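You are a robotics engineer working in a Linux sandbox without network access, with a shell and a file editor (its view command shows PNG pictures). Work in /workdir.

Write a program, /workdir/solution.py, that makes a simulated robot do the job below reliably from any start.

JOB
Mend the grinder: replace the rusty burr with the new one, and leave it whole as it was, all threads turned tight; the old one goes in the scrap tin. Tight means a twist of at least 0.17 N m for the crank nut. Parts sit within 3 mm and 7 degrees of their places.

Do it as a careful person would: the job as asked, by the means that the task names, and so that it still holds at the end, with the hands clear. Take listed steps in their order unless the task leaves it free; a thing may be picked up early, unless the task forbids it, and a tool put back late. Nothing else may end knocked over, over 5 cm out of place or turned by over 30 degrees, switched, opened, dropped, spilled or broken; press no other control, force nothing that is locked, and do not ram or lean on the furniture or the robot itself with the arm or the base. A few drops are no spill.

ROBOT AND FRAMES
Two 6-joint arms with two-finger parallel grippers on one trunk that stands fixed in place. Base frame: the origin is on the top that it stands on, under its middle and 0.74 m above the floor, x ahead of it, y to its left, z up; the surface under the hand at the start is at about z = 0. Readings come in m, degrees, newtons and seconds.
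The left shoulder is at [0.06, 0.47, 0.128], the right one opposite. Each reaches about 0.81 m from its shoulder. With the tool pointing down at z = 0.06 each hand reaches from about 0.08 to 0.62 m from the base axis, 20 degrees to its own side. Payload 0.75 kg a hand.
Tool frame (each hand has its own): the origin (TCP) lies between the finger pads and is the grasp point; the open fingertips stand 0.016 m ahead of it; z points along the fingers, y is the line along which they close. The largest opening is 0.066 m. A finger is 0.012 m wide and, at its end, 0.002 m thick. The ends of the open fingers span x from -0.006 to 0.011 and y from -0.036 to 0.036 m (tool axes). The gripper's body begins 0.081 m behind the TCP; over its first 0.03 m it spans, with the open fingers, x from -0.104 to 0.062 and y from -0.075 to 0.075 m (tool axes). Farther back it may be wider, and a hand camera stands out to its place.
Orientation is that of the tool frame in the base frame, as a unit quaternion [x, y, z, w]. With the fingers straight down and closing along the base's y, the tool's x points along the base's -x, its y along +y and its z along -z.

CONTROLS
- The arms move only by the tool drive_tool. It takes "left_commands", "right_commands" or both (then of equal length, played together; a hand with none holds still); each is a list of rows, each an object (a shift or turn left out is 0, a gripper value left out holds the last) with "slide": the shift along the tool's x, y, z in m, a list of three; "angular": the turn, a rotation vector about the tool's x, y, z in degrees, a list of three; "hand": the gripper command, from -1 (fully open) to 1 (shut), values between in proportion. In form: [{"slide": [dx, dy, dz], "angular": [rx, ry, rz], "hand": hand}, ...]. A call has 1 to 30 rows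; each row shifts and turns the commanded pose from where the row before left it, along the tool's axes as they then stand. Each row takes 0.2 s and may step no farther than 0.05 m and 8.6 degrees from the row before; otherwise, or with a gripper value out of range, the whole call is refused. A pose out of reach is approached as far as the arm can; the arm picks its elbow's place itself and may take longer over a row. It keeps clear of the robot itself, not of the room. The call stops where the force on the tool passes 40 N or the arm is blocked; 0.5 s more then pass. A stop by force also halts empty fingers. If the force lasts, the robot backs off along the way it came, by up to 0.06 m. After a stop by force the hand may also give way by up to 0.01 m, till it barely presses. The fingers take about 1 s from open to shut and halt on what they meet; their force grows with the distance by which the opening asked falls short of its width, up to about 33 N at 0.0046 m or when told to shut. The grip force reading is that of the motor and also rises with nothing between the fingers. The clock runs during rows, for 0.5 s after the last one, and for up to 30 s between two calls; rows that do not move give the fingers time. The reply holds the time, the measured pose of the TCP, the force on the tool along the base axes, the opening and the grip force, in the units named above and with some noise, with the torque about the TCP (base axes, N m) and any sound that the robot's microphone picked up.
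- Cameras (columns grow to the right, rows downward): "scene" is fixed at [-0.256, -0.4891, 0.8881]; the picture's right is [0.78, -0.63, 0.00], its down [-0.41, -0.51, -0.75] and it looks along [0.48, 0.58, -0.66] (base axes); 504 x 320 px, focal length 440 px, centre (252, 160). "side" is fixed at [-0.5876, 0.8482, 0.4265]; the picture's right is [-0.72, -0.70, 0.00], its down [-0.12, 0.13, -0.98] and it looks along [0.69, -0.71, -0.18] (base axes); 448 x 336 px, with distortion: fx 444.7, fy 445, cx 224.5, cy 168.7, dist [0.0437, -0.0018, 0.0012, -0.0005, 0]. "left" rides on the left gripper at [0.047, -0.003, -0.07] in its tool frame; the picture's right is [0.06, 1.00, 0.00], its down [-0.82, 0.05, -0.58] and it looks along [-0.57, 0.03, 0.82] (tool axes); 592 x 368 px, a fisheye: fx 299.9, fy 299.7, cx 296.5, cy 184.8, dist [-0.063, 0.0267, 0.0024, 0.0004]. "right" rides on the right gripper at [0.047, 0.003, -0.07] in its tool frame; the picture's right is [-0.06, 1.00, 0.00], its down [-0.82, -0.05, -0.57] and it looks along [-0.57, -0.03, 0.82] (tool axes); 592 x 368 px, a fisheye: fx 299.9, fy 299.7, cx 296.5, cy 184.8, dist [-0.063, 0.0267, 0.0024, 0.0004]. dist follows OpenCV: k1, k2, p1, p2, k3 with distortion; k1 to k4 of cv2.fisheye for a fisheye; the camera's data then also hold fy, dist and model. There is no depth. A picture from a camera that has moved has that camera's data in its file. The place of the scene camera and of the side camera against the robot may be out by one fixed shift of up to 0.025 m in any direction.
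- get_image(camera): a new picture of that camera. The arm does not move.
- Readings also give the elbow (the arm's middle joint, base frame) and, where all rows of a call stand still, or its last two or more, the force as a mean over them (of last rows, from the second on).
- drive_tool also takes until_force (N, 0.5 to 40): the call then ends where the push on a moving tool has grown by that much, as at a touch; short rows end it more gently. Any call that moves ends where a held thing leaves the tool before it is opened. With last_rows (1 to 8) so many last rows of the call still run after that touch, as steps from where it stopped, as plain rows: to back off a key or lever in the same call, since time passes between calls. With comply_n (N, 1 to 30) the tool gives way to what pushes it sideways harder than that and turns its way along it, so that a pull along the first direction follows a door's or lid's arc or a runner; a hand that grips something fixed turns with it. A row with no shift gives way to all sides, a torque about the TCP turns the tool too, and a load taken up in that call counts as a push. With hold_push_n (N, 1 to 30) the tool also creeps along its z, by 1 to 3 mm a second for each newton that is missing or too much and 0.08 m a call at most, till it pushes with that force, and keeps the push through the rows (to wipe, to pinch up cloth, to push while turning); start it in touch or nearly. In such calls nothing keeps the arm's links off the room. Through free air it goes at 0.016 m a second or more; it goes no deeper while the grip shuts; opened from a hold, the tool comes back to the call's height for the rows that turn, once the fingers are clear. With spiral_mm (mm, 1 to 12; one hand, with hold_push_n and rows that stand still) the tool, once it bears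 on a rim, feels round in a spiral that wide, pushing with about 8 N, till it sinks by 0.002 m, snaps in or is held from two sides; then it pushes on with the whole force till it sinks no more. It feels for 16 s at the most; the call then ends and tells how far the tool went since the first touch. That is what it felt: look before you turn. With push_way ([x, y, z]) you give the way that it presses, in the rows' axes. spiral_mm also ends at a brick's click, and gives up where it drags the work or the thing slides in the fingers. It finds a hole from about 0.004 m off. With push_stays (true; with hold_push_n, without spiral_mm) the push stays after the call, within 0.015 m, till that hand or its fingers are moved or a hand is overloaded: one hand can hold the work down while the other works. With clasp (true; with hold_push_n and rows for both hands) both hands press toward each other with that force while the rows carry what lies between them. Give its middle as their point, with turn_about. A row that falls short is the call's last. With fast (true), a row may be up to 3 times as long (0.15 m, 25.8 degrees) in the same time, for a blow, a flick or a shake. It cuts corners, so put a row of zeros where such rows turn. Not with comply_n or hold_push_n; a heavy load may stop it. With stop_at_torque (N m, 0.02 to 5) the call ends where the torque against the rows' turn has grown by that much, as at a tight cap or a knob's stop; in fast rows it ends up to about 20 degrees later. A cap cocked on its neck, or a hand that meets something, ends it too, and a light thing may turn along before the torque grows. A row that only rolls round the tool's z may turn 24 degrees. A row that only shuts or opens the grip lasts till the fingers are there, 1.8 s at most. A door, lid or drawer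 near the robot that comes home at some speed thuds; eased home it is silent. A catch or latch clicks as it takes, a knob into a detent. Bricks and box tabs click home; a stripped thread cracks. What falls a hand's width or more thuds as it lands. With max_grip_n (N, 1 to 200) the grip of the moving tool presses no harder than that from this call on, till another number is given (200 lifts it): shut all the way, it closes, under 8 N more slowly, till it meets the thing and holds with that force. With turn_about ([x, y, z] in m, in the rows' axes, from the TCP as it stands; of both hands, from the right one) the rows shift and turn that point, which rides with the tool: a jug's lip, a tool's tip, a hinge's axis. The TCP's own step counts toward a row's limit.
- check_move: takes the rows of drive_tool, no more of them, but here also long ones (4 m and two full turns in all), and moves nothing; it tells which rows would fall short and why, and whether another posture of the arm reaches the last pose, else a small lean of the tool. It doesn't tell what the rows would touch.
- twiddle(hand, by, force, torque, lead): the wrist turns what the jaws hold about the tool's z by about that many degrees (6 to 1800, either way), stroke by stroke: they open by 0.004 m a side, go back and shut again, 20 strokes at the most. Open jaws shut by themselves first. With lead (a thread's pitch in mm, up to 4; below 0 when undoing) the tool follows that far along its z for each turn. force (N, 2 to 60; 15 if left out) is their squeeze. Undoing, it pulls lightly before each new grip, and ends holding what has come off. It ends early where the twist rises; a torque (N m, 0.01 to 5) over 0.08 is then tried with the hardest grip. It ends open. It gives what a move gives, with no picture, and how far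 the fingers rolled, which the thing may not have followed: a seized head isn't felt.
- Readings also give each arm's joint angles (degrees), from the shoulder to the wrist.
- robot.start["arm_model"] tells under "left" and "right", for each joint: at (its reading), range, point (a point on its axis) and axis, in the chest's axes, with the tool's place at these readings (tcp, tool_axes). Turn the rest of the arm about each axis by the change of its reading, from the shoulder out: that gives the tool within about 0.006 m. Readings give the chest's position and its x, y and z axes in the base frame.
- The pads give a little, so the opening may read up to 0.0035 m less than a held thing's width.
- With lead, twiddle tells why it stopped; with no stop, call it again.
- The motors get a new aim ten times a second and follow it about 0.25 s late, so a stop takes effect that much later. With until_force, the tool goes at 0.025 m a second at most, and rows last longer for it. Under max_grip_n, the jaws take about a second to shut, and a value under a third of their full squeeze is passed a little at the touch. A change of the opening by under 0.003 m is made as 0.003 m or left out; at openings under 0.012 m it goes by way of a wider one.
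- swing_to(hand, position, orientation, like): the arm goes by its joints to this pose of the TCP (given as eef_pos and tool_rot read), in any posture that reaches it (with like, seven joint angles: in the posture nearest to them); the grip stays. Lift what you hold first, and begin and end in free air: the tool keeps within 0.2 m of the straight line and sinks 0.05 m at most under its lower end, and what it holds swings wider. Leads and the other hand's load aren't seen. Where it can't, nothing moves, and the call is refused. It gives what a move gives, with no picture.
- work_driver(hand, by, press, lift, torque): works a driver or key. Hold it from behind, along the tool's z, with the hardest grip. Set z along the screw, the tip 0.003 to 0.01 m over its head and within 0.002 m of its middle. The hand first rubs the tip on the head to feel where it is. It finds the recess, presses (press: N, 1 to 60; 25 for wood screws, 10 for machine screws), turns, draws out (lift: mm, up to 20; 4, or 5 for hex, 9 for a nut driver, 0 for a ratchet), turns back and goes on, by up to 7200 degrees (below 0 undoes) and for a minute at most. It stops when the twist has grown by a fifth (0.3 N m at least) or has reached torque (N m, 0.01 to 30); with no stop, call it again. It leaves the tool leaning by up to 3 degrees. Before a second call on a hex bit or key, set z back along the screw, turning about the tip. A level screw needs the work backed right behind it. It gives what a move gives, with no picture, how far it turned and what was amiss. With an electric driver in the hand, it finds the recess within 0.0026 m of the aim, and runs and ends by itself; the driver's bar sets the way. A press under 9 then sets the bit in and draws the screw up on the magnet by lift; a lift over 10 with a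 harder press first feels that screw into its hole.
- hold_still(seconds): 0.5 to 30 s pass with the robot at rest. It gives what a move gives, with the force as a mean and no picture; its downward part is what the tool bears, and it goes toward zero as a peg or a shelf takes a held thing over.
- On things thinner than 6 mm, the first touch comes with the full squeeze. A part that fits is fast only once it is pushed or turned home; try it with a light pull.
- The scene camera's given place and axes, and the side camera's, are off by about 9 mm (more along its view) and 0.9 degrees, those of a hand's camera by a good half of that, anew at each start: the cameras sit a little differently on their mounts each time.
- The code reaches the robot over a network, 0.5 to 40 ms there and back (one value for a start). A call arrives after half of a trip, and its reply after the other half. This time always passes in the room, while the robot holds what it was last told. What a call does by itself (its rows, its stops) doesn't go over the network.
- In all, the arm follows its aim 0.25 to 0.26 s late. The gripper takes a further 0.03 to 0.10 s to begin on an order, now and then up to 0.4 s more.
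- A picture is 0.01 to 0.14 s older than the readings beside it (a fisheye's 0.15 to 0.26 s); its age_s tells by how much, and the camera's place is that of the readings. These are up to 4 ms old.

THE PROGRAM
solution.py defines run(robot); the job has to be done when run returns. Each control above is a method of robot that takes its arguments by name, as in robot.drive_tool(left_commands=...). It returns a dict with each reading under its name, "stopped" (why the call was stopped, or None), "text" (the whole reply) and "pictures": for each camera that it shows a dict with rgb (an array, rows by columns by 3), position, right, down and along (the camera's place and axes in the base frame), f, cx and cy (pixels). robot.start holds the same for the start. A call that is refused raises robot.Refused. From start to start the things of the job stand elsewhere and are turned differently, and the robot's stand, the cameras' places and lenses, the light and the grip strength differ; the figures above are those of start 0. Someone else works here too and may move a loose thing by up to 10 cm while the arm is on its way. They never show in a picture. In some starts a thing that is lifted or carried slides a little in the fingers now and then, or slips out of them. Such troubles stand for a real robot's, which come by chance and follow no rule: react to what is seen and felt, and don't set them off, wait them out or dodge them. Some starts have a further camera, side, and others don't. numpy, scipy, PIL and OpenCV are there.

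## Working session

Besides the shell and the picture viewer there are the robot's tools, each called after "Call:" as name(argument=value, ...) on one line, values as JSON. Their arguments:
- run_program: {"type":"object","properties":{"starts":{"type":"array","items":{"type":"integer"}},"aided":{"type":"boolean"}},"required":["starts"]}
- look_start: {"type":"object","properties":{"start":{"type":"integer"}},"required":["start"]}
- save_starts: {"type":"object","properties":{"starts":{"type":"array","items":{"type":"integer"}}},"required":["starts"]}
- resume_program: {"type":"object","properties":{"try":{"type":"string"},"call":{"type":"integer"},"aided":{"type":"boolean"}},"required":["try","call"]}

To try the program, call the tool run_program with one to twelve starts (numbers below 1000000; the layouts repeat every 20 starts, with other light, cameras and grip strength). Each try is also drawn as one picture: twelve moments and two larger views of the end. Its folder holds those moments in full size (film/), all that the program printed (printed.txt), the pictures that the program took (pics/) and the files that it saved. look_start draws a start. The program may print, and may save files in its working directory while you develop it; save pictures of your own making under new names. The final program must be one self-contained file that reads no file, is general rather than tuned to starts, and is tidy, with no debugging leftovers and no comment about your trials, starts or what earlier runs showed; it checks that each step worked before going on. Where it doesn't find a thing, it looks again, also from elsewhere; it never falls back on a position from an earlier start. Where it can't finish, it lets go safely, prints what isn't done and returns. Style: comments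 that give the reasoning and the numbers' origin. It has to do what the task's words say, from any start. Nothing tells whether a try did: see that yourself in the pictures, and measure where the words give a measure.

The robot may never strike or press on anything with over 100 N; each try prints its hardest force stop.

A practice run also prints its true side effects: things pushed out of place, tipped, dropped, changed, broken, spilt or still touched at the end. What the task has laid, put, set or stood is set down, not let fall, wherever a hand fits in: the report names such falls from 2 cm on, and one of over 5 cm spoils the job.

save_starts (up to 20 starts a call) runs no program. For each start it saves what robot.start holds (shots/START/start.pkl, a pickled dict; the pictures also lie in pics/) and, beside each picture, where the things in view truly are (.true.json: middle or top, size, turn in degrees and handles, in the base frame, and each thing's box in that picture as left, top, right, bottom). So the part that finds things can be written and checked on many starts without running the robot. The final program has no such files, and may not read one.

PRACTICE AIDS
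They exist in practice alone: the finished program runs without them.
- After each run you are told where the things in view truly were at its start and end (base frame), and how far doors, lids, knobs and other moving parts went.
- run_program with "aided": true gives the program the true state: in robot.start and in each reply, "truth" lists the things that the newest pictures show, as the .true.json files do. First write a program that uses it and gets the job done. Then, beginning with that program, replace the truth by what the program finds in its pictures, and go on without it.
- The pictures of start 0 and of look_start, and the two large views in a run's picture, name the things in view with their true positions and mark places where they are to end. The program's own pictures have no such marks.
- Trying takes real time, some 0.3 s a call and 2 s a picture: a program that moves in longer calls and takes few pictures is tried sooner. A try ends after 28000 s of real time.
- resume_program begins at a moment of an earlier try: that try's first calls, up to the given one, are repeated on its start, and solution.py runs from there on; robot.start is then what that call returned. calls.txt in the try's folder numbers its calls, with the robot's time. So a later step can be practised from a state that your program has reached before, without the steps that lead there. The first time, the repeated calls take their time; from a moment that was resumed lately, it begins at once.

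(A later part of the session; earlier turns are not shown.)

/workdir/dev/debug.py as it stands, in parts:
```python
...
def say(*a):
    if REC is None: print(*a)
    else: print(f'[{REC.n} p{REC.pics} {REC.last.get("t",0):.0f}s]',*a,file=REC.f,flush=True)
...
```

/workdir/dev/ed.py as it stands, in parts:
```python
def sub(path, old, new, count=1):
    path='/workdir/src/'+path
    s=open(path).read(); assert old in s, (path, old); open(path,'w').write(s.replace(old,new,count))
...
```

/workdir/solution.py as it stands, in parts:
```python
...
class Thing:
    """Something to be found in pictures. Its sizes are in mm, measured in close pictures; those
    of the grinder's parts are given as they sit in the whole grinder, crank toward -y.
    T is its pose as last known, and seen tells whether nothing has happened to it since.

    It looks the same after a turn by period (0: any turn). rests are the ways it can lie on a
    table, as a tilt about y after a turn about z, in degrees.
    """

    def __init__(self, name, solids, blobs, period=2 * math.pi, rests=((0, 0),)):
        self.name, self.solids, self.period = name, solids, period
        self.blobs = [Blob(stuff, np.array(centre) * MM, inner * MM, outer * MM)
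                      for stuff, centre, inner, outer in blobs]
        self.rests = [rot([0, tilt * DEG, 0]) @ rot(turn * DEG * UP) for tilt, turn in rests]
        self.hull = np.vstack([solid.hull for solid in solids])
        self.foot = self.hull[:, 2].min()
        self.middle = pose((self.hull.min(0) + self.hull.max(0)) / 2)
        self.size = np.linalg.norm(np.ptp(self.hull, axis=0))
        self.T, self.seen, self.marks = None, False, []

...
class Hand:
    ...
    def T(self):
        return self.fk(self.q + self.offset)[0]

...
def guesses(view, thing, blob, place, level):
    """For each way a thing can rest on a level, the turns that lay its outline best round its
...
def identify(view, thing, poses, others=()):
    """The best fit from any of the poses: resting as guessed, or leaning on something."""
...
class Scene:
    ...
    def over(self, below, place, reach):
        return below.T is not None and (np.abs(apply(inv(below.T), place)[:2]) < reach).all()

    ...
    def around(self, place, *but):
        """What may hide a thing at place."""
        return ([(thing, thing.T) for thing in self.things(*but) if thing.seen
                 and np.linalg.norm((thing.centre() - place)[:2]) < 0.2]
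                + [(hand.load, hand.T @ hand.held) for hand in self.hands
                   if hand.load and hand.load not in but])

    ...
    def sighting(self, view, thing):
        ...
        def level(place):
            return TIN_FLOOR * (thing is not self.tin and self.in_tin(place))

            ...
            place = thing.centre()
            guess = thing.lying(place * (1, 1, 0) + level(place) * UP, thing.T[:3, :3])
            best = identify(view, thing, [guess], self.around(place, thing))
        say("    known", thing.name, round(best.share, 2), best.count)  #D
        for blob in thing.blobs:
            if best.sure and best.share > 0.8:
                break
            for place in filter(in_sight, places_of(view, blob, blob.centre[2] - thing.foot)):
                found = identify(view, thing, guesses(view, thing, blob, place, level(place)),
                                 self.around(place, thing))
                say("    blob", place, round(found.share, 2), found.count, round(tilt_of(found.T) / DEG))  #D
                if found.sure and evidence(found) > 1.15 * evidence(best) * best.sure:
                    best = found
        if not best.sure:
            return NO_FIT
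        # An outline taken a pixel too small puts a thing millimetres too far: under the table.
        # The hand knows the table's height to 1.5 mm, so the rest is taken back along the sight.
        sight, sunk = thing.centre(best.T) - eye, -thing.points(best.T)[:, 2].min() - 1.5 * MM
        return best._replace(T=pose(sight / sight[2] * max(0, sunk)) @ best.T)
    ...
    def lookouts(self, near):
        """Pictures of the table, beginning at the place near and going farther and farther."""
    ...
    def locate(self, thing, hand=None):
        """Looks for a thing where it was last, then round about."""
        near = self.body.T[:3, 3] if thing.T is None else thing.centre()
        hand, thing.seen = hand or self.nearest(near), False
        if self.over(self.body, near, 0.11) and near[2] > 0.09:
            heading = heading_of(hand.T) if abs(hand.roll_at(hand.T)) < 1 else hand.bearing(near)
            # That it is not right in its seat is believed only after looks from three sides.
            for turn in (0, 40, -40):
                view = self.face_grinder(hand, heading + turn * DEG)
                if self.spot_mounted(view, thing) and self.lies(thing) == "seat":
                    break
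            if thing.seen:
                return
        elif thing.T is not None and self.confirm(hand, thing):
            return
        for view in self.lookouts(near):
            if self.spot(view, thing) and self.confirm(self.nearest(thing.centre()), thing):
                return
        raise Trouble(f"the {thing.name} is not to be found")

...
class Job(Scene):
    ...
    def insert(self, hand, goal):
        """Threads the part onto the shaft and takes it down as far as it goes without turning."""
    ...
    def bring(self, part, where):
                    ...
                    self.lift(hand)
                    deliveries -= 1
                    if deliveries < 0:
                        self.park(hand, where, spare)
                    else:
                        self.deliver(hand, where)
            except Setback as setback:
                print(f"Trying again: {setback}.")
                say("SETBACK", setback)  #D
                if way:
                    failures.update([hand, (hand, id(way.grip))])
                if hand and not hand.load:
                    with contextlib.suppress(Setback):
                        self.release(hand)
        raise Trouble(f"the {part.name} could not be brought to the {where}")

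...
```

```bash
cd /workdir && grep -n "" runs/034_start63/out.txt | sed -n '/screw the crank nut/,$p' | head -70; cat dev/zoom.py; ls runs/034_start63 runs/034_start63/pics | head -90
```

```text
325:[462 p52 657s] ===== screw the crank nut tight
326:[462 p52 657s] checkpoint 8 call 462
327:[465 p53 661s]     known crank nut 0.78 54
328:[465 p53 661s]     blob [0.23 0.28 0.01] 0.8 56 0
329:[465 p53 661s]   note crank nut at [230.9 280.    5.5] yaw 56.0 tilt 0.0 | truth@465 [233. 275.   7.] yaw 127.0 tilt 0
330:[465 p53 661s] plan crank nut seat left 0.0 turn -90 lean 0 seat 0
331:[469 p54 668s]     known crank nut 0.97 61
332:[469 p54 668s]   note crank nut at [230.3 280.1   5.5] yaw 56.0 tilt 0.0 | truth@469 [233. 275.   7.] yaw 127.0 tilt 0
333:[472 p55 672s]     known crank nut 0.71 54
334:[472 p55 672s]     blob [0.23 0.28 0.01] 0.84 66 166
335:[472 p55 672s]   note crank nut at [230.9 280.2   8. ] yaw 56.0 tilt 166.2 | truth@472 [233. 275.   7.] yaw 127.0 tilt 0
336:[472 p55 672s] SETBACK the crank nut does not lie as it did
337:[478 p56 678s]     known crank nut 0.8 52
338:[478 p56 678s]     blob [0.23 0.28 0.01] 0.75 54 0
339:[478 p56 678s]   note crank nut at [231.  280.1   7.9] yaw 57.2 tilt 166.1 | truth@478 [233. 275.   7.] yaw 127.0 tilt 0
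340:[478 p56 678s] plan crank nut seat left 12.41 turn -135 lean 135 table 90
341:[481 p57 688s] parking crank nut [0.31 0.3  0.01] 26 7.98 7.98
342:[485 p58 694s]     known crank nut 1.0 53
343:[485 p58 694s]   note crank nut at [228.8 277.7   7.6] yaw -106.6 tilt 168.9 | truth@485 [233. 275.   7.] yaw 127.0 tilt 0
344:[488 p59 697s]     known crank nut 0.64 54
345:[488 p59 697s]     blob [0.23 0.28 0.01] 0.74 66 0
346:[488 p59 697s]     blob [0.13 0.17 0.01] 0.0 0 0
347:[488 p59 697s]   note crank nut at [229.8 279.1   8.4] yaw -106.5 tilt 0.0 | truth@488 [233. 275.   7.] yaw 127.0 tilt 0
348:[488 p59 697s] SETBACK the crank nut does not lie as it did
349:[494 p60 708s]     known crank nut 0.79 56
350:[494 p60 708s]     blob [0.23 0.28 0.01] 0.84 59 0
351:[494 p60 708s]   note crank nut at [230.2 280.1   5.5] yaw -106.5 tilt 0.0 | truth@494 [233. 275.   7.] yaw 127.0 tilt 0
352:[494 p60 708s] plan crank nut seat left 0.8 turn 75 lean 0 seat 0
353:[498 p61 713s]     known crank nut 1.0 64
354:[498 p61 713s]   note crank nut at [229.6 280.    5.6] yaw -106.5 tilt 0.0 | truth@498 [233. 275.   7.] yaw 127.0 tilt 0
355:[501 p62 716s]     known crank nut 0.73 56
356:[501 p62 716s]     blob [0.23 0.28 0.01] 0.75 58 0
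357:[501 p62 716s]   note crank nut at [230.4 280.3   5.5] yaw -106.5 tilt 0.0 | truth@501 [233. 275.   7.] yaw 127.0 tilt 0
358:[505 p62 721s]   at grip [-0.52  0.    0.02  0.12  0.35  0.06]
359:[510 p63 726s]   weigh crank nut [-0.32 -0.13 -0.85 -0.18 -0.61  0.07] 0.94 65
360:[514 p64 736s]   calibrate left [0.22 1.14 0.68 0.29 0.11 0.57] 0.79 141
361:[514 p64 736s]   weigh crank nut [ 0.24  0.   -0.42  0.23  0.31  0.02] 0.99 70
362:[514 p64 736s]   over gate [-2.23 -0.74 23.5   0.33  0.33 -0.19] at [192.7 104.4 211.5] yaw -150.0 tilt 0.5 | truth@514 [193.  99. 212.] yaw 85.0 tilt 1
363:[517 p64 739s]     creep [ 1.47 -0.32 21.44  0.48 -0.26  0.09] 1.7 [ 1.4 -4.8  1.2]
364:[518 p64 739s]     creep [ 0.4  -0.4  20.46  0.44  0.12  0.18] 2.7 [ 2.2 -6.2  3. ]
365:[519 p64 740s]     creep [ 0.01  0.61 16.78  0.71  0.24  0.11] 0.0 [ 2.9 -7.5  2.5]
366:[520 p64 741s]     creep [ 0.07  0.59 16.76  0.67  0.25  0.12] 1.0 [ 0.6 -2.8  0.2]
367:[521 p64 742s]     creep [ 0.54 -0.98 16.83  0.2   0.18  0.07] 3.0 [ 1.3 -6.5  2.7]
368:[522 p64 742s]     creep [ 0.16 -0.49 14.13  0.34  0.23  0.05] 0.0 [ 1.9 -6.8  1.9]
369:[523 p64 743s]     creep [ 0.05 -0.35 12.32  0.36  0.24  0.04] 0.0 [ 2.1 -6.8  2. ]
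370:[524 p64 744s]     creep [ 0.24 -0.46 11.8   0.3   0.21  0.05] 1.5 [ 1.  -4.8  1.2]
371:[525 p64 744s]     creep [ 0.4  -0.09  8.85  0.32  0.2   0.07] 0.0 [ 1.4 -6.7  2.1]
372:[526 p64 745s]     creep [ 0.23 -0.38  7.96  0.29  0.21  0.05] 0.0 [ 1.4 -6.   2.5]
373:[527 p64 746s]     creep [-0.19 -0.25  7.7   0.25  0.45 -0.39] 0.7 [ 1.8 -5.8  2.6]
374:[528 p64 747s]     creep [-0.3  -0.14  7.48  0.3   0.53 -0.35] 2.5 [ 1.6 -4.4  1.8]
375:[529 p64 747s]     creep [ 0.01  0.05  6.2   0.22  0.41 -0.32] 0.0 [ 2.9 -5.5  6.6]
376:[530 p64 748s]     creep [-0.    0.16  6.18 -0.17  0.27 -0.32] 1.0 [ 1.2 -6.9  8.1]
377:[531 p64 749s]     creep [-0.    0.16  6.17 -0.34  0.19 -0.33] 3.0 [ 1.1 -5.2  8.3]
378:[532 p64 750s]     creep [-0.02  0.26  6.09 -0.93 -0.02 -0.32] 4.9 [ 1.5 -5.1 10.2]
379:[533 p64 750s]     creep [-0.    0.21  6.02 -1.08 -0.09 -0.33] 6.8 [ 2.2 -5.  11.5]
380:[533 p64 750s]   home [-0.    0.21  6.02 -1.08 -0.09 -0.33] at [195.  105.1 194. ] yaw -150.2 tilt 1.1 | truth@533 [195. 100. 194.] yaw 87.0 tilt 0
381:[534 p64 756s]   stroke -5 -160 0.13 0.0231
382:[538 p64 763s]   bite at 5.6 [  0.06   1.17 204.08] 0.0237
383:[540 p64 773s]   stroke 159 -160 0.12 0.0237
384:[546 p64 781s]   bite at 4.7 [ -0.04   0.17 205.87] 0.0237
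385:[548 p64 792s]   stroke 160 -160 0.14 0.0237
386:[552 p64 799s]   bite at 3.8 [ -0.01   0.19 205.08] 0.0231
387:[554 p64 810s]   stroke 159 -160 0.16 0.0231
388:[558 p64 817s]   bite at 2.9 [  0.1   -0.65 204.88] 0.0237
389:[560 p64 828s]   stroke 159 -160 0.12 0.0237
390:[565 p64 836s]   bite at 2.0 [  0.09   1.23 202.59] 0.0234
391:[567 p64 847s]   stroke 159 -160 0.13 0.0234
392:[572 p64 855s]   bite at 1.1 [  0.16  -0.67 202.37] 0.0234
393:[574 p64 866s]   stroke 160 -159 0.13 0.0234
394:[578 p64 873s]   bite at 0.2 [ -0.14  -0.24 202.46] 0.0237
"""zoom.py run pics name [half]: crops round the best fit of a thing"""
import sys; sys.path.insert(0,'/workdir/dev')
from load import *
ims=[]
name=sys.argv[2]; S=int(sys.argv[3]) if len(sys.argv)>3 else 400
for spec in sys.argv[1].split('+'):
    run,idx=spec.split(':'); P=pictures(run); F=list(stream(f'/workdir/runs/{run}/fits.pkl'))
    for i in map(int,idx.split(',')):
        fs=[f for f in F if f['pic']==i and f['name']==name and len(f['px'])]
        if not fs: print('none',i); continue
        f=max(fs,key=lambda f:f['count']*(1.5-0.5/max(f['share'],.01))); v=View(P[i][0])
        lo,hi=f['px'].min(0),f['px'].max(0); px=(lo+hi)/2; half=(hi-lo).max()*0.65+4; s=S/2/half
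        M=np.array([[-s,0,S/2+s*px[0]],[0,-s,S/2+s*px[1]]])
        im=cv2.warpAffine(np.ascontiguousarray(P[i][0]['rgb'][:,:,::-1]),M,(S,S),flags=cv2.INTER_CUBIC)
        for u,g in zip(f['px'],f['good']): cv2.circle(im,tuple(np.round((M@np.r_[u,1])*8).astype(int)),10,(255,255,0) if g else (255,0,255),-1,cv2.LINE_AA,3)
        cv2.putText(im,f"{run[4:]} {i} {f['share']:.2f}/{f['count']}",(3,14),0,0.5,(0,255,255),1); ims.append(im)
grid(ims,1600//S,'/workdir/v/a.png')
runs/034_start63:
calls.txt
ck0.pkl
ck1.pkl
ck2.pkl
ck3.pkl
ck4.pkl
ck5.pkl
ck6.pkl
ck7.pkl
ck8.pkl
ck9.pkl
film
film.png
fits.pkl
log.pkl
out.txt
pics
printed.txt
solution.py

runs/034_start63/pics:
000_left.json
000_left.png
000_right.json
000_right.png
000_scene.json
000_scene.png
000_side.json
000_side.png
006_right.json
006_right.png
010_right.json
010_right.png
014_right.json
014_right.png
018_right.json
018_right.png
021_right.json
021_right.png
027_left.json
027_left.png
031_left.json
031_left.png
035_left.json
035_left.png
039_left.json
039_left.png
042_left.json
042_left.png
046_left.json
046_left.png
051_left.json
051_left.png
054_left.json
054_left.png
123_left.json
123_left.png
128_left.json
128_left.png
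147_left.json
147_left.png
151_left.json
151_left.png
155_left.json
155_left.png
158_left.json
158_left.png
167_left.json
167_left.png
171_left.json
171_left.png
188_left.json
188_left.png
192_left.json
192_left.png
196_left.json
196_left.png
199_left.json
199_left.png
209_left.json
209_left.png
214_left.json
214_left.png
229_left.json
229_left.png
234_right.json
234_right.png
238_right.json
238_right.png
```

```bash
cd /workdir && python3 dev/zoom.py 034_start63:53,54,55,56,58,59,60,62 "crank nut" 400; cat dev/load.py; cat dev/spottest.py; cat dev/idtest.py; cat build.py
```

```text
import glob,pickle,sys
import numpy as np
np.set_printoptions(suppress=True,precision=2,linewidth=200)
exec(compile(open('/workdir/dev/debug.py').read()+''.join(open(f).read() for f in sorted(glob.glob('/workdir/src/*.py'))),'core','exec'))
from plot import grid
def draw(view,sets,s=2,crop=None,gain=1,text=None):
    im=cv2.resize(np.clip(view.rgb[:,:,::-1]*gain,0,255).astype(np.uint8),None,fx=s,fy=s,interpolation=cv2.INTER_CUBIC)
    for uv,c in sets:
        for u in uv: cv2.circle(im,tuple(np.round(((u+0.5)*s-0.5)*8).astype(int)),8,c,-1,cv2.LINE_AA,3)
    im=im[::-1,::-1]
    if crop: im=im[int(crop[1]*s):int(crop[3]*s),int(crop[0]*s):int(crop[2]*s)]
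    im=np.ascontiguousarray(im)
    if text: cv2.putText(im,text,(3,14),0,0.5,(0,255,255),1)
    return im
def marks(view,edge):
    if len(edge.pixels)==0: return []
    off,sure=find_edges(view,edge,2); g=(sure>0)&(np.abs(off)<1.2)
    return [(edge.pixels[g],(255,255,0)),(edge.pixels[~g],(255,0,255))]
def shots(path,cam=None):
    L=pickle.load(open(path+'/log.pkl','rb')); out=[]; last=L[0][2]
    for n,k,r in L:
        if n=='note' : continue
        if 'left_eef_pos' in r: last=r
        if n=='get_image' and (cam is None or k['camera']==cam): out.append((View(r['pictures'][k['camera']]),last,k['camera'],r.get('truth')))
    return L[0][2],out
def read_pose(r,cam): return pose(r[cam+'_eef_pos'],Rotation.from_quat(r[cam+'_tool_rot']).as_matrix())

def stream(path):
    f=open(path,'rb')
    while True:
        try: yield pickle.load(f)
        except (EOFError,pickle.UnpicklingError): return
def pictures(run):
    out=[None]; last=None
    for n,k,r in stream(f'/workdir/runs/{run}/log.pkl'):
        if 'left_eef_pos' in r: last=r
        if n=='get_image': out.append((r['pictures'][k['camera']],k['camera'],last,r.get('truth')))
    return out
"""false and true sightings of each loose thing in all pictures of some runs"""
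import sys,time; sys.path.insert(0,'/workdir/dev')
from load import *
from multiprocessing import Pool
cv2.setNumThreads(1)
say=lambda *a:None
import load; load.say=say
def loadjob(run,k):
    class U(pickle.Unpickler):
        def persistent_load(p,i): return None if i=='robot' else getattr(load,i[6:])
    n,old=U(open(f'/workdir/runs/{run}/ck{k}.pkl','rb')).load()
    for a,b in zip(old.everything,[body(),tin(),nut(),crank(),hopper(),burr("rusty burr", "rust", "rust"), burr("new burr", "steel", "mirror")]):
        T,seen=a.T,a.seen; a.__dict__.update(b.__dict__); a.T,a.seen=T,seen
    return old
def one(run):
    job=loadjob(run,1); P=pictures(run); cams={}
    for f in stream(f'/workdir/runs/{run}/fits.pkl'): cams[f['pic']]=f['cam']
    out=[]
    for i in sorted(cams)[:int(sys.argv[3])]:
        if i==0: continue
        v=View(P[i][0]); v.T=cams[i]; h=job.hands[P[i][1]=='right']; hide_fingers(v,P[i][2][P[i][1]+'_gripper_width'],inv(h.eye))
        for th in [t for t in job.everything if t.name in sys.argv[2].split(',')]:
            keep=th.T; th.T=None; f=job.sighting(v,th); th.T=keep
            t=[t for t in P[i][3] if t['name']==NAMES.get(th.name,th.name)]
            c=np.array(t[0].get('centre',t[0].get('top'))) if t else None
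            if f.count:
                ok=c is not None and np.linalg.norm((th.centre(f.T)-c)[:2])<0.03
                out.append(f"{run} {i} {th.name} {'ok ' if ok else 'FALSE'} {th.centre(f.T)} tilt {tilt_of(f.T)/DEG:.0f} yaw {yaw_of(f.T)/DEG:.0f}/{t[0]['yaw']+90 if t else 0} {f.share:.2f}/{f.count} d {np.linalg.norm(v.T[:3,3]-th.centre(f.T)):.2f} ev {evidence(f):.0f}")
            elif c is not None and c[2]<0.06 and v.shows(v.project(apply(inv(v.T),c))[None],15)[0]: out.append(f"{run} {i} {th.name} missed d {np.linalg.norm(v.T[:3,3]-c):.2f}")
    return out
if __name__=='__main__':
    for o in Pool(2).map(one,[r.split('/')[-1] for r in sorted(glob.glob('/workdir/runs/'+sys.argv[1]))],1): print('\n'.join(o))
import sys,time; sys.path.insert(0,'/workdir/dev')
from drops import *
from multiprocessing import Pool
cv2.setNumThreads(1)
def make(n): return {'crank nut':nut,'crank':crank,'hopper':hopper,'rusty burr':lambda:burr("rusty burr", "rust", "rust"),'new burr':lambda:burr("new burr", "steel", "mirror")}[n]()
def one(d):
    t0=time.time(); v=view_of(d); th=make(d['part']); c=np.array(d['t']['centre']); B=body(); B.T=d['body']
    res=[]
    for b in th.blobs:
      for k,p in enumerate(places_of(v,b,b.centre[2]-th.foot)):
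        if np.linalg.norm((p-c)[:2])<(0.075 if th.name=='crank' else 0.04):
            res.append((identify(v,th,guesses(v,th,b,p,0),[(B,B.T)]),k))
    if not res: return crop(d,v,text='NOBLOB'),f"{d['run']} {d['part']} {d['tag']} t{d['t']['tilt']} NOBLOB"
    f,k=max(res,key=lambda r:evidence(r[0]))
    e=outline(v,th.solids,inv(v.T)@f.T,[(s,inv(v.T)@B.T) for s in B.solids],4) if f.count else None
    tilt=tilt_of(f.T)/DEG; err=(th.centre(f.T)-c)*1000
    ok=abs(tilt-d['t']['tilt'])<12 and np.linalg.norm(err)<14
    return crop(d,v,marks(v,e) if e else [],text=f'{tilt:.0f} {f.share:.2f}/{f.count}'+('' if ok else ' BAD')),f"{d['run']} {d['part']} {d['tag']} t{d['t']['tilt']} -> {tilt:.0f} err {err.round()} share {f.share:.2f} n {f.count} blob {k} {time.time()-t0:.1f}s {'' if ok else 'BAD'}"
if __name__=='__main__':
    tags=[int(x) for x in sys.argv[1].split(',')]
    D=[d for d in samples(*([sys.argv[3]] if len(sys.argv)>3 else [])) if d['tag'] in tags and (len(sys.argv)<3 or sys.argv[2] in d['part']) and d['t']['call']>0]
    D=[d for d in D if not (d['part']=='new burr' and d['run'] in ('023_start13','023_start3','023_start7'))]
    D.sort(key=lambda d:d['part'])
    R=Pool(2).map(one,D,1)
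    for _,s in R: print(s)
    grid([r[0] for r in R][:48],8,'/workdir/v/a.png')
"""python3 build.py dev [run step] | final"""
import sys,glob,re
src=''.join(open(f).read() for f in sorted(glob.glob('/workdir/src/*.py')))
if sys.argv[1]=='dev':
    src=open('/workdir/dev/debug.py').read()+''.join(l for l in src.splitlines(True) if not l.rstrip().endswith('#F'))
    if len(sys.argv)>2: src=src.replace('RESUME = None',f'RESUME = ({sys.argv[2]!r},{int(sys.argv[3])})')
else:
    src=''.join(l for l in src.splitlines(True) if not l.rstrip().endswith('#D')).replace('  #F\n','\n')
compile(src,'solution.py','exec')
open('/workdir/solution.py','w').write(src); print(len(src.splitlines()),'lines')
```

View /workdir/v/a.png

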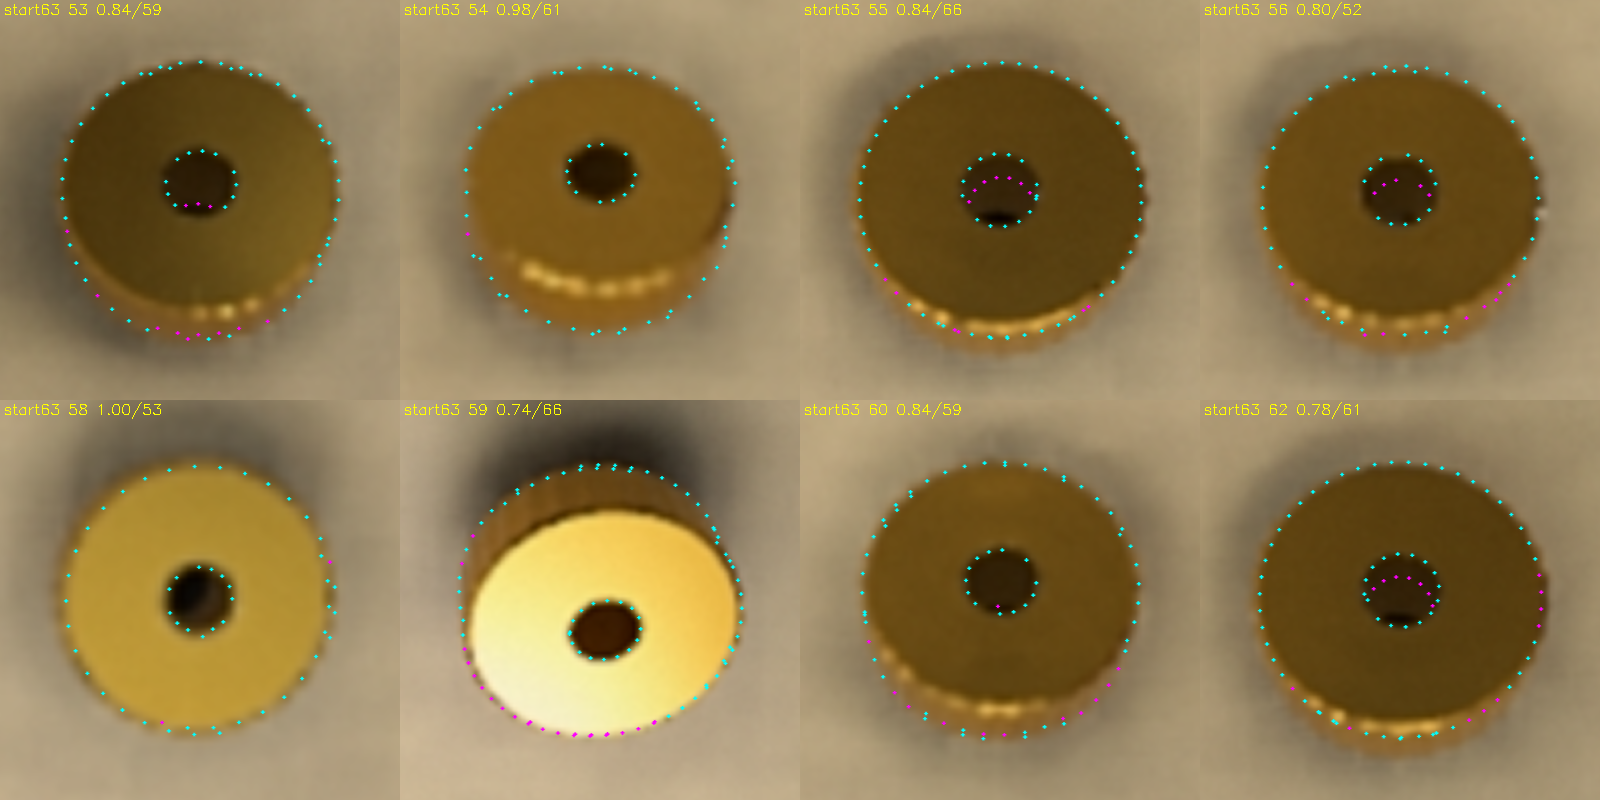

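```bash
cd /workdir && cp -r src src_v7 && cat dev/ed.py && grep -n "" runs/034_start77/out.txt | sed -n '/put the crank back/,/screw the crank nut/p' | cut -c1-190 | head -120
```

```text
def sub(path, old, new, count=1):
    path='/workdir/src/'+path
    s=open(path).read(); assert old in s, (path, old); open(path,'w').write(s.replace(old,new,count))
def between(path, a, b, new):
    path='/workdir/src/'+path
    s=open(path).read(); i=s.index(a); j=s.index(b,i+1) if b else len(s); open(path,'w').write(s[:i]+new+s[j:])
A,B,C,D,E,F,G='a_base.py','b_vision.py','c_model.py','d_hand.py','e_room.py','f_scene.py','g_job.py'
251:[379 p49 582s] ===== put the crank back
252:[379 p49 582s] checkpoint 7 call 379
253:[382 p50 588s]     known crank 0.98 96
254:[382 p50 588s]   note crank at [  71.2 -217.5   19.1] yaw 27.4 tilt 0.0 | truth@382 [  68. -218.   20.] yaw 27.0 tilt 0
255:[382 p50 588s] plan crank seat right 0.18 turn 90 lean 12 seat 0
256:[386 p51 593s]     known crank 0.99 100
257:[386 p51 593s]   note crank at [  70.4 -217.5   18.8] yaw 27.4 tilt 0.0 | truth@386 [  68. -218.   20.] yaw 27.0 tilt 0
258:[389 p52 596s]     known crank 0.92 74
259:[389 p52 596s]   note crank at [  69.9 -217.8   20.7] yaw 27.6 tilt 0.0 | truth@389 [  68. -218.   20.] yaw 27.0 tilt 0
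260:[395 p52 602s]   at grip [ 0.41  0.34  0.64  0.33 -0.07 -0.03]
261:[399 p53 605s]   weigh crank [ 0.07 -0.08 -0.2  -0.01 -2.69  0.65] 1.0 76
262:[403 p54 616s]   calibrate right [ 0.07  1.38  0.18  0.3   0.04 -0.63] 0.93 81
263:[403 p54 616s]   weigh crank [] as before 0.81
264:[403 p54 616s]   over gate [ 1.54 -2.84 40.15 -0.07 -0.25 -0.28] at [298.7 -93.4 229.2] yaw 0.1 tilt 0.3 | truth@403 [297. -94. 231.] yaw 0.0 tilt 2
265:[408 p54 621s]     creep [-0.4  -0.24 29.46 -0.45  0.22 -0.01] 0.0 [1.3 2.8 3.1]
266:[409 p54 622s]     creep [-0.47 -0.47 27.75 -0.52  0.28 -0.03] 0.0 [3.1 3.3 3. ]
267:[410 p54 622s]     creep [-0.74  0.93 26.43 -0.22  0.32 -0.01] 0.0 [2.7 4.8 2.6]
268:[411 p54 623s]     creep [-0.54  1.32 26.04 -0.11  0.28 -0.02] 0.6 [1.4 2.7 3.2]
269:[412 p54 624s]     creep [-0.56  1.29 25.54 -0.05  0.25 -0.04] 2.1 [2.6 4.8 9.5]
270:[413 p54 624s]     creep [-0.47  0.97 25.34  0.03  0.11 -0.06] 3.9 [ 3.4  5.2 10.4]
271:[414 p54 625s]     creep [-0.37  0.57 24.94  0.18 -0.05 -0.1 ] 5.5 [ 3.7  2.6 11. ]
272:[414 p54 625s]     peck 0.5500000000000002 0.9526279441628824 0.0
273:[416 p54 627s]     creep [ 0.09  0.51 30.83 -0.12 -0.11  0.39] 2.0 [-4.6 -9.2 -4.6]
274:[417 p54 628s]     creep [ 0.89  1.8  31.22  0.28 -0.29 -0.02] 4.4 [-2.2 -5.8 -2. ]
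275:[418 p54 629s]     creep [ 1.18  2.08 31.22  0.35 -0.37 -0.03] 6.4 [-0.1 -0.3  0.5]
276:[419 p54 629s]     creep [ 1.5   1.05 29.39  0.04 -0.42 -0.06] 0.0 [0.5 1.  1. ]
277:[420 p54 630s]     creep [ 0.04  0.88 28.22 -0.15 -0.03  0.  ] 0.0 [0.8 2.  2.3]
278:[421 p54 631s]     creep [ 0.   -0.35 26.85 -0.61  0.    0.04] 0.0 [ 0.6 -0.4  1. ]
279:[422 p54 632s]     creep [ 0.68  0.22 25.35 -0.54 -0.06 -0.  ] 0.0 [2.2 1.2 4.8]
280:[423 p54 632s]     creep [ 0.7   0.12 25.23 -0.61 -0.12  0.01] 0.9 [3.3 3.3 6.9]
281:[424 p54 633s]     creep [ 0.8   0.04 25.14 -0.62 -0.12  0.  ] 2.8 [ 4.   2.9 10.3]
282:[425 p54 634s]     creep [ 0.81 -0.3  23.15 -0.44 -0.32 -0.07] 0.0 [1.5 1.8 3. ]
283:[426 p54 634s]     creep [ 1.11 -0.49 20.23 -0.52 -0.3  -0.15] 0.0 [1.8 0.9 3.3]
284:[427 p54 635s]     creep [-0.37 -0.67 16.15 -0.62  0.11 -0.15] 0.0 [1.6 2.2 4. ]
285:[428 p54 636s]     creep [-0.41 -0.72 15.43 -0.62  0.16 -0.17] 1.3 [1.5 0.5 3.7]
286:[429 p54 636s]     creep [ 0.81 -0.78 12.12 -0.59 -0.12  0.2 ] 0.0 [1.3 1.7 8. ]
287:[430 p54 637s]     creep [ 0.8  -0.78 12.16 -0.5  -0.15  0.18] 1.0 [1.4 1.5 9.4]
288:[431 p54 638s]     creep [ 0.8  -0.79 12.12 -0.46 -0.17  0.17] 3.0 [ 1.1  0.6 11.2]
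289:[432 p54 638s]     creep [ 0.79 -0.81 12.13 -0.23 -0.35  0.18] 5.0 [ 0.7 -0.1 12.5]
290:[432 p54 638s]     peck 0.5500000000000002 0.9526279441628824 0.0
291:[434 p54 641s]     creep [-1.12 -1.53 16.59 -0.7   0.5  -0.1 ] 2.0 [ -8.  -14.   -3.7]
292:[435 p54 641s]     creep [ 0.37 -1.35 16.68 -0.62  0.14 -0.18] 4.1 [-3.1 -7.6  3.7]
293:[436 p54 642s]     creep [ 0.65 -1.48 16.26 -0.3  -0.15  0.15] 5.7 [-0.8 -3.9 10. ]
294:[437 p54 643s]     creep [ 0.72 -1.48 16.18 -0.2  -0.09 -0.02] 7.6 [-1.4 -7.2 11.7]
295:[437 p54 643s] SETBACK the crank does not go on
296:[441 p55 646s]   weigh crank [] as before 0.68
297:[444 p56 649s]   calibrate right [ 0.37  0.07  0.01  0.02 -0.21 -0.29] 0.88 82
298:[444 p56 649s]   weigh crank [] as before 0.83
299:[444 p56 649s]   over gate [ 1.94  1.34 40.2   0.37 -0.2  -0.26] at [299.1 -89.2 228.9] yaw 0.1 tilt 0.4 | truth@444 [297. -90. 230.] yaw 0.0 tilt 1
300:[447 p56 652s]     creep [ 0.06  0.56 31.07  0.02 -0.06  0.17] 1.9 [4.5 7.9 1.7]
301:[448 p56 653s]     creep [-0.25  0.17 30.18 -0.06  0.    0.1 ] 3.0 [5.1 7.3 3.7]
302:[449 p56 654s]     creep [-0.25  0.36 28.68 -0.05  0.    0.08] 0.0 [4.4 7.8 3.2]
303:[450 p56 654s]     creep [-0.21  0.22 25.98 -0.14 -0.02  0.06] 0.0 [ 6.9 10.7  1.8]
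304:[451 p56 655s]     creep [-0.02 -0.06 24.13 -0.19 -0.13  0.01] 0.0 [ 6.2 10.   2. ]
305:[452 p56 656s]     creep [ 0.08  0.13 23.06 -0.16 -0.15 -0.01] 0.0 [6.6 8.8 3. ]
306:[453 p56 657s]     creep [-0.18 -0.43 19.51 -0.19 -0.12 -0.09] 0.0 [6.2 9.8 2.8]
307:[454 p56 657s]     creep [ 0.09  0.01 17.82 -0.12 -0.27 -0.05] 0.0 [ 6.6 10.2  3.2]
308:[455 p56 658s]     creep [-0.05  0.17 16.34 -0.1  -0.3   0.02] 0.0 [7.2 9.8 2.5]
309:[456 p56 659s]     creep [-0.14 -0.11 14.22 -0.13 -0.28 -0.02] 0.0 [6.1 9.8 2.2]
310:[457 p56 659s]     creep [-0.22  0.27 13.52 -0.08 -0.3  -0.01] 0.0 [5.9 9.1 2.6]
311:[458 p56 660s]     creep [-0.13 -0.03 12.31 -0.12 -0.29 -0.04] 0.0 [ 5.  10.   2.6]
312:[459 p56 661s]     creep [-0.11  0.09 12.3  -0.07 -0.31 -0.04] 1.0 [5.4 8.2 2.1]
313:[460 p56 662s]     creep [-0.03  0.22 11.4  -0.   -0.43 -0.05] 2.1 [5.2 8.6 3.7]
314:[461 p56 662s]     creep [-0.43 -0.18 10.86  0.18 -0.45 -0.08] 3.6 [4.1 7.6 5.1]
315:[462 p56 663s]     creep [-0.78 -0.25  8.14  0.19 -0.44 -0.1 ] 0.0 [4.1 6.6 2.4]
316:[463 p56 664s]     creep [-0.52 -0.4   7.08  0.13 -0.54  0.  ] 0.0 [2.3 3.  0.6]
317:[464 p56 664s]     creep [-0.61 -0.37  5.8   0.05 -0.63  0.03] 0.0 [2.7 5.6 1.9]
318:[465 p56 665s]     creep [-0.74 -0.09  3.14 -0.06 -0.95  0.16] 0.0 [2.  3.9 3.5]
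319:[466 p56 666s]     creep [-0.74 -0.24  0.91 -0.09 -1.    0.14] 0.0 [2.8 5.3 4.1]
320:[467 p56 667s]     creep [-0.76 -0.27  0.85 -0.09 -1.    0.14] 0.9 [2.9 4.6 4.1]
321:[468 p56 667s]     creep [-1.02 -0.16  0.08  0.17 -1.15  0.15] 2.2 [1.7 4.8 5.4]
322:[469 p56 668s]     creep [-1.1  -0.26  0.05  0.42 -1.31  0.12] 4.1 [2.1 4.4 7.5]
323:[470 p56 669s]     creep [-1.11 -0.28  0.17  0.49 -1.37  0.12] 6.3 [1.3 2.4 8.7]
324:[470 p56 669s]   home [-1.11 -0.28  0.17  0.49 -1.37  0.12] at [296.4 -90.9 188.8] yaw 0.5 tilt 1.5 | truth@470 [295. -92. 190.] yaw 0.0 tilt 2
325:[476 p57 677s]   calibrate right [ 0.33 -0.17 -0.79 -0.19  0.37 -0.16] 0.77 275
326:[476 p57 677s]   mounted crank [-0.23 -0.11  0.41  4.25  0.89  0.8 ] 0.93 at [298.  -92.1 186.2] yaw 1.2 tilt 4.3 | truth@476 [295. -93. 187.] yaw 0.0 tilt 4
327:[476 p57 677s] ===== screw the crank nut tight
```

```bash
cd /workdir && python3 - <<'EOF'
import sys; sys.path.insert(0,'dev')
from ed import *
sub(C,'''    T is its pose as last known, and seen tells whether nothing has happened to it since.
''','''    T is its pose as last known, seen tells whether nothing has happened to it since, and upset
    whether it may ever have tumbled.
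''')
sub(C,'self.T, self.seen, self.marks = None, False, []','self.T, self.seen, self.upset, self.marks = None, False, False, []')
sub(F,'''                found = identify(view, thing, guesses(view, thing, blob, place, level(place)),
                                 self.around(place, thing))
''','''                # From above a ring looks much the same either way up; only a tumble turns it over.
                poses = [T for T in guesses(view, thing, blob, place, level(place))
                         if thing.upset or T[2, 2] > -0.5]
                found = identify(view, thing, poses, self.around(place, thing))
''')
sub(F,'''            return
        for view in self.lookouts(near):
''','''            return
        thing.upset |= thing.T is not None
        for view in self.lookouts(near):
''')
sub(G,'''                say("SETBACK", setback)  #D
''','''                say("SETBACK", setback)  #D
                part.upset = True
''')
EOF
cat dev/debug.py; python3 build.py final; awk 'length>100' solution.py | head; python3 -m pyflakes solution.py 2>/dev/null | head; cat dev/brief.sh
```

```text
# ---- development helpers, prepended to the development build only
import pickle, os, sys, time, json
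import numpy as np
np.set_printoptions(suppress=True, precision=2, linewidth=220)
RESUME = None
class Rec:
    def __init__(s, robot):
        s.robot=robot; s.start=robot.start; s.Refused=robot.Refused; s.n=0; s.f=open('out.txt','w'); s.last=robot.start
        s.truth={}; s.log=open('log.pkl','wb'); s.pics=0; s.fits=open('fits.pkl','wb'); s.t0=time.time()
        s.keep('start',{},robot.start)
    def keep(s,n,k,r):
        for t in r.get('truth') or []:
            if 'centre' in t or 'top' in t: s.truth[t['name']]=dict(t,call=s.n)
        if 't' in r: s.last=r
        pickle.dump((n,k,r),s.log); s.log.flush()
    def __getattr__(s,n):
        def f(**k):
            r=getattr(s.robot,n)(**k); s.n+=1
            if n=='get_image': s.pics+=1
            s.keep(n,k,r)
            if r.get('stopped'): say('  stopped:',r['stopped'][:110])
            for l in r.get('text','').split('\n'):
                if 'sound' in l.lower() or 'heard' in l.lower(): say('  ',l[:150])
            return r
        return f
REC=None
def recorded(robot):
    global REC
    REC=Rec(robot); return REC
def say(*a):
    if REC is None: print(*a)
    else: print(f'[{REC.n} p{REC.pics} {REC.last.get("t",0):.0f}s]',*a,file=REC.f,flush=True)
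def mmdeg(g): return np.r_[g[:3]*1000,g[3:]/DEG]
NAMES={'grinder':'grinder hopper','crank':'grinder crank','hopper':'grinder hopper'}
def versus(thing,hand=None):
    T=thing.T if hand is None else hand.T@hand.held
    m=(T@thing.middle)[:3,3]
    s=f'at {np.round(m*1000,1)} yaw {yaw_of(T)/DEG:.1f} tilt {tilt_of(T)/DEG:.1f}'
    t=REC and REC.truth.get(NAMES.get(thing.name,thing.name))
    if t: s+=f' | truth@{t["call"]} {np.array(t.get("centre",t.get("top")))*1000} yaw {t.get("yaw",0)+90} tilt {t.get("tilt")}'
    return s
def trace(view,thing,solids,hiding,guess,found):
    if REC is None: return
    if not hasattr(view,'n'): view.n=REC.pics
    e=outline(view,solids,found.T,hiding,4) if found.count else outline(view,solids,inv(view.T)@guess,hiding,4)
    g=np.zeros(0,bool)
    if len(e.pixels):
        off,sure=find_edges(view,e,2); g=(sure>0)&(np.abs(off)<1.2)
    pickle.dump(dict(pic=view.n,call=REC.n,name=thing.name,px=e.pixels,good=g,share=found.share,count=found.count,T=found.T,guess=inv(view.T)@guess,cam=view.T),REC.fits); REC.fits.flush()
def checkpoint(job,k):
    class P(pickle.Pickler):
        def persistent_id(p,o):
            if o is REC: return 'robot'
            if isinstance(o,type) and globals().get(o.__name__) is o: return 'class:'+o.__name__
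    P(open(f'ck{k}.pkl','wb')).dump((REC.n,job)); say('checkpoint',k,'call',REC.n)
def resumed(make):
    if not RESUME: return make(),0
    class U(pickle.Unpickler):
        def persistent_load(p,i): return REC if i=='robot' else globals()[i[6:]]
    REC.n,old=U(open(f'/workdir/runs/{RESUME[0]}/ck{RESUME[1]}.pkl','rb')).load()
    for a,b in zip(old.everything,[body(),tin(),nut(),crank(),hopper(),burr("rusty burr", "rust", "rust"), burr("new burr", "steel", "mirror")]):
        T,seen=a.T,a.seen; a.__dict__.update(b.__dict__); a.T,a.seen=T,seen
    return old,RESUME[1]
2117 lines
#!/bin/bash
# brief.sh NNN : one summary block per start
for d in /workdir/runs/$1_*; do echo "== $(basename $d) $(tail -1 $d/out.txt | cut -c1-60) pecks $(grep -c ' peck ' $d/out.txt) asbefore $(grep -c 'as before' $d/out.txt)"; grep -E "SETBACK|STOPPED|not tight|not weighed" $d/out.txt | cut -c1-150; done
```

```bash
cd /workdir && python3 build.py dev
```

```text
2210 lines
```

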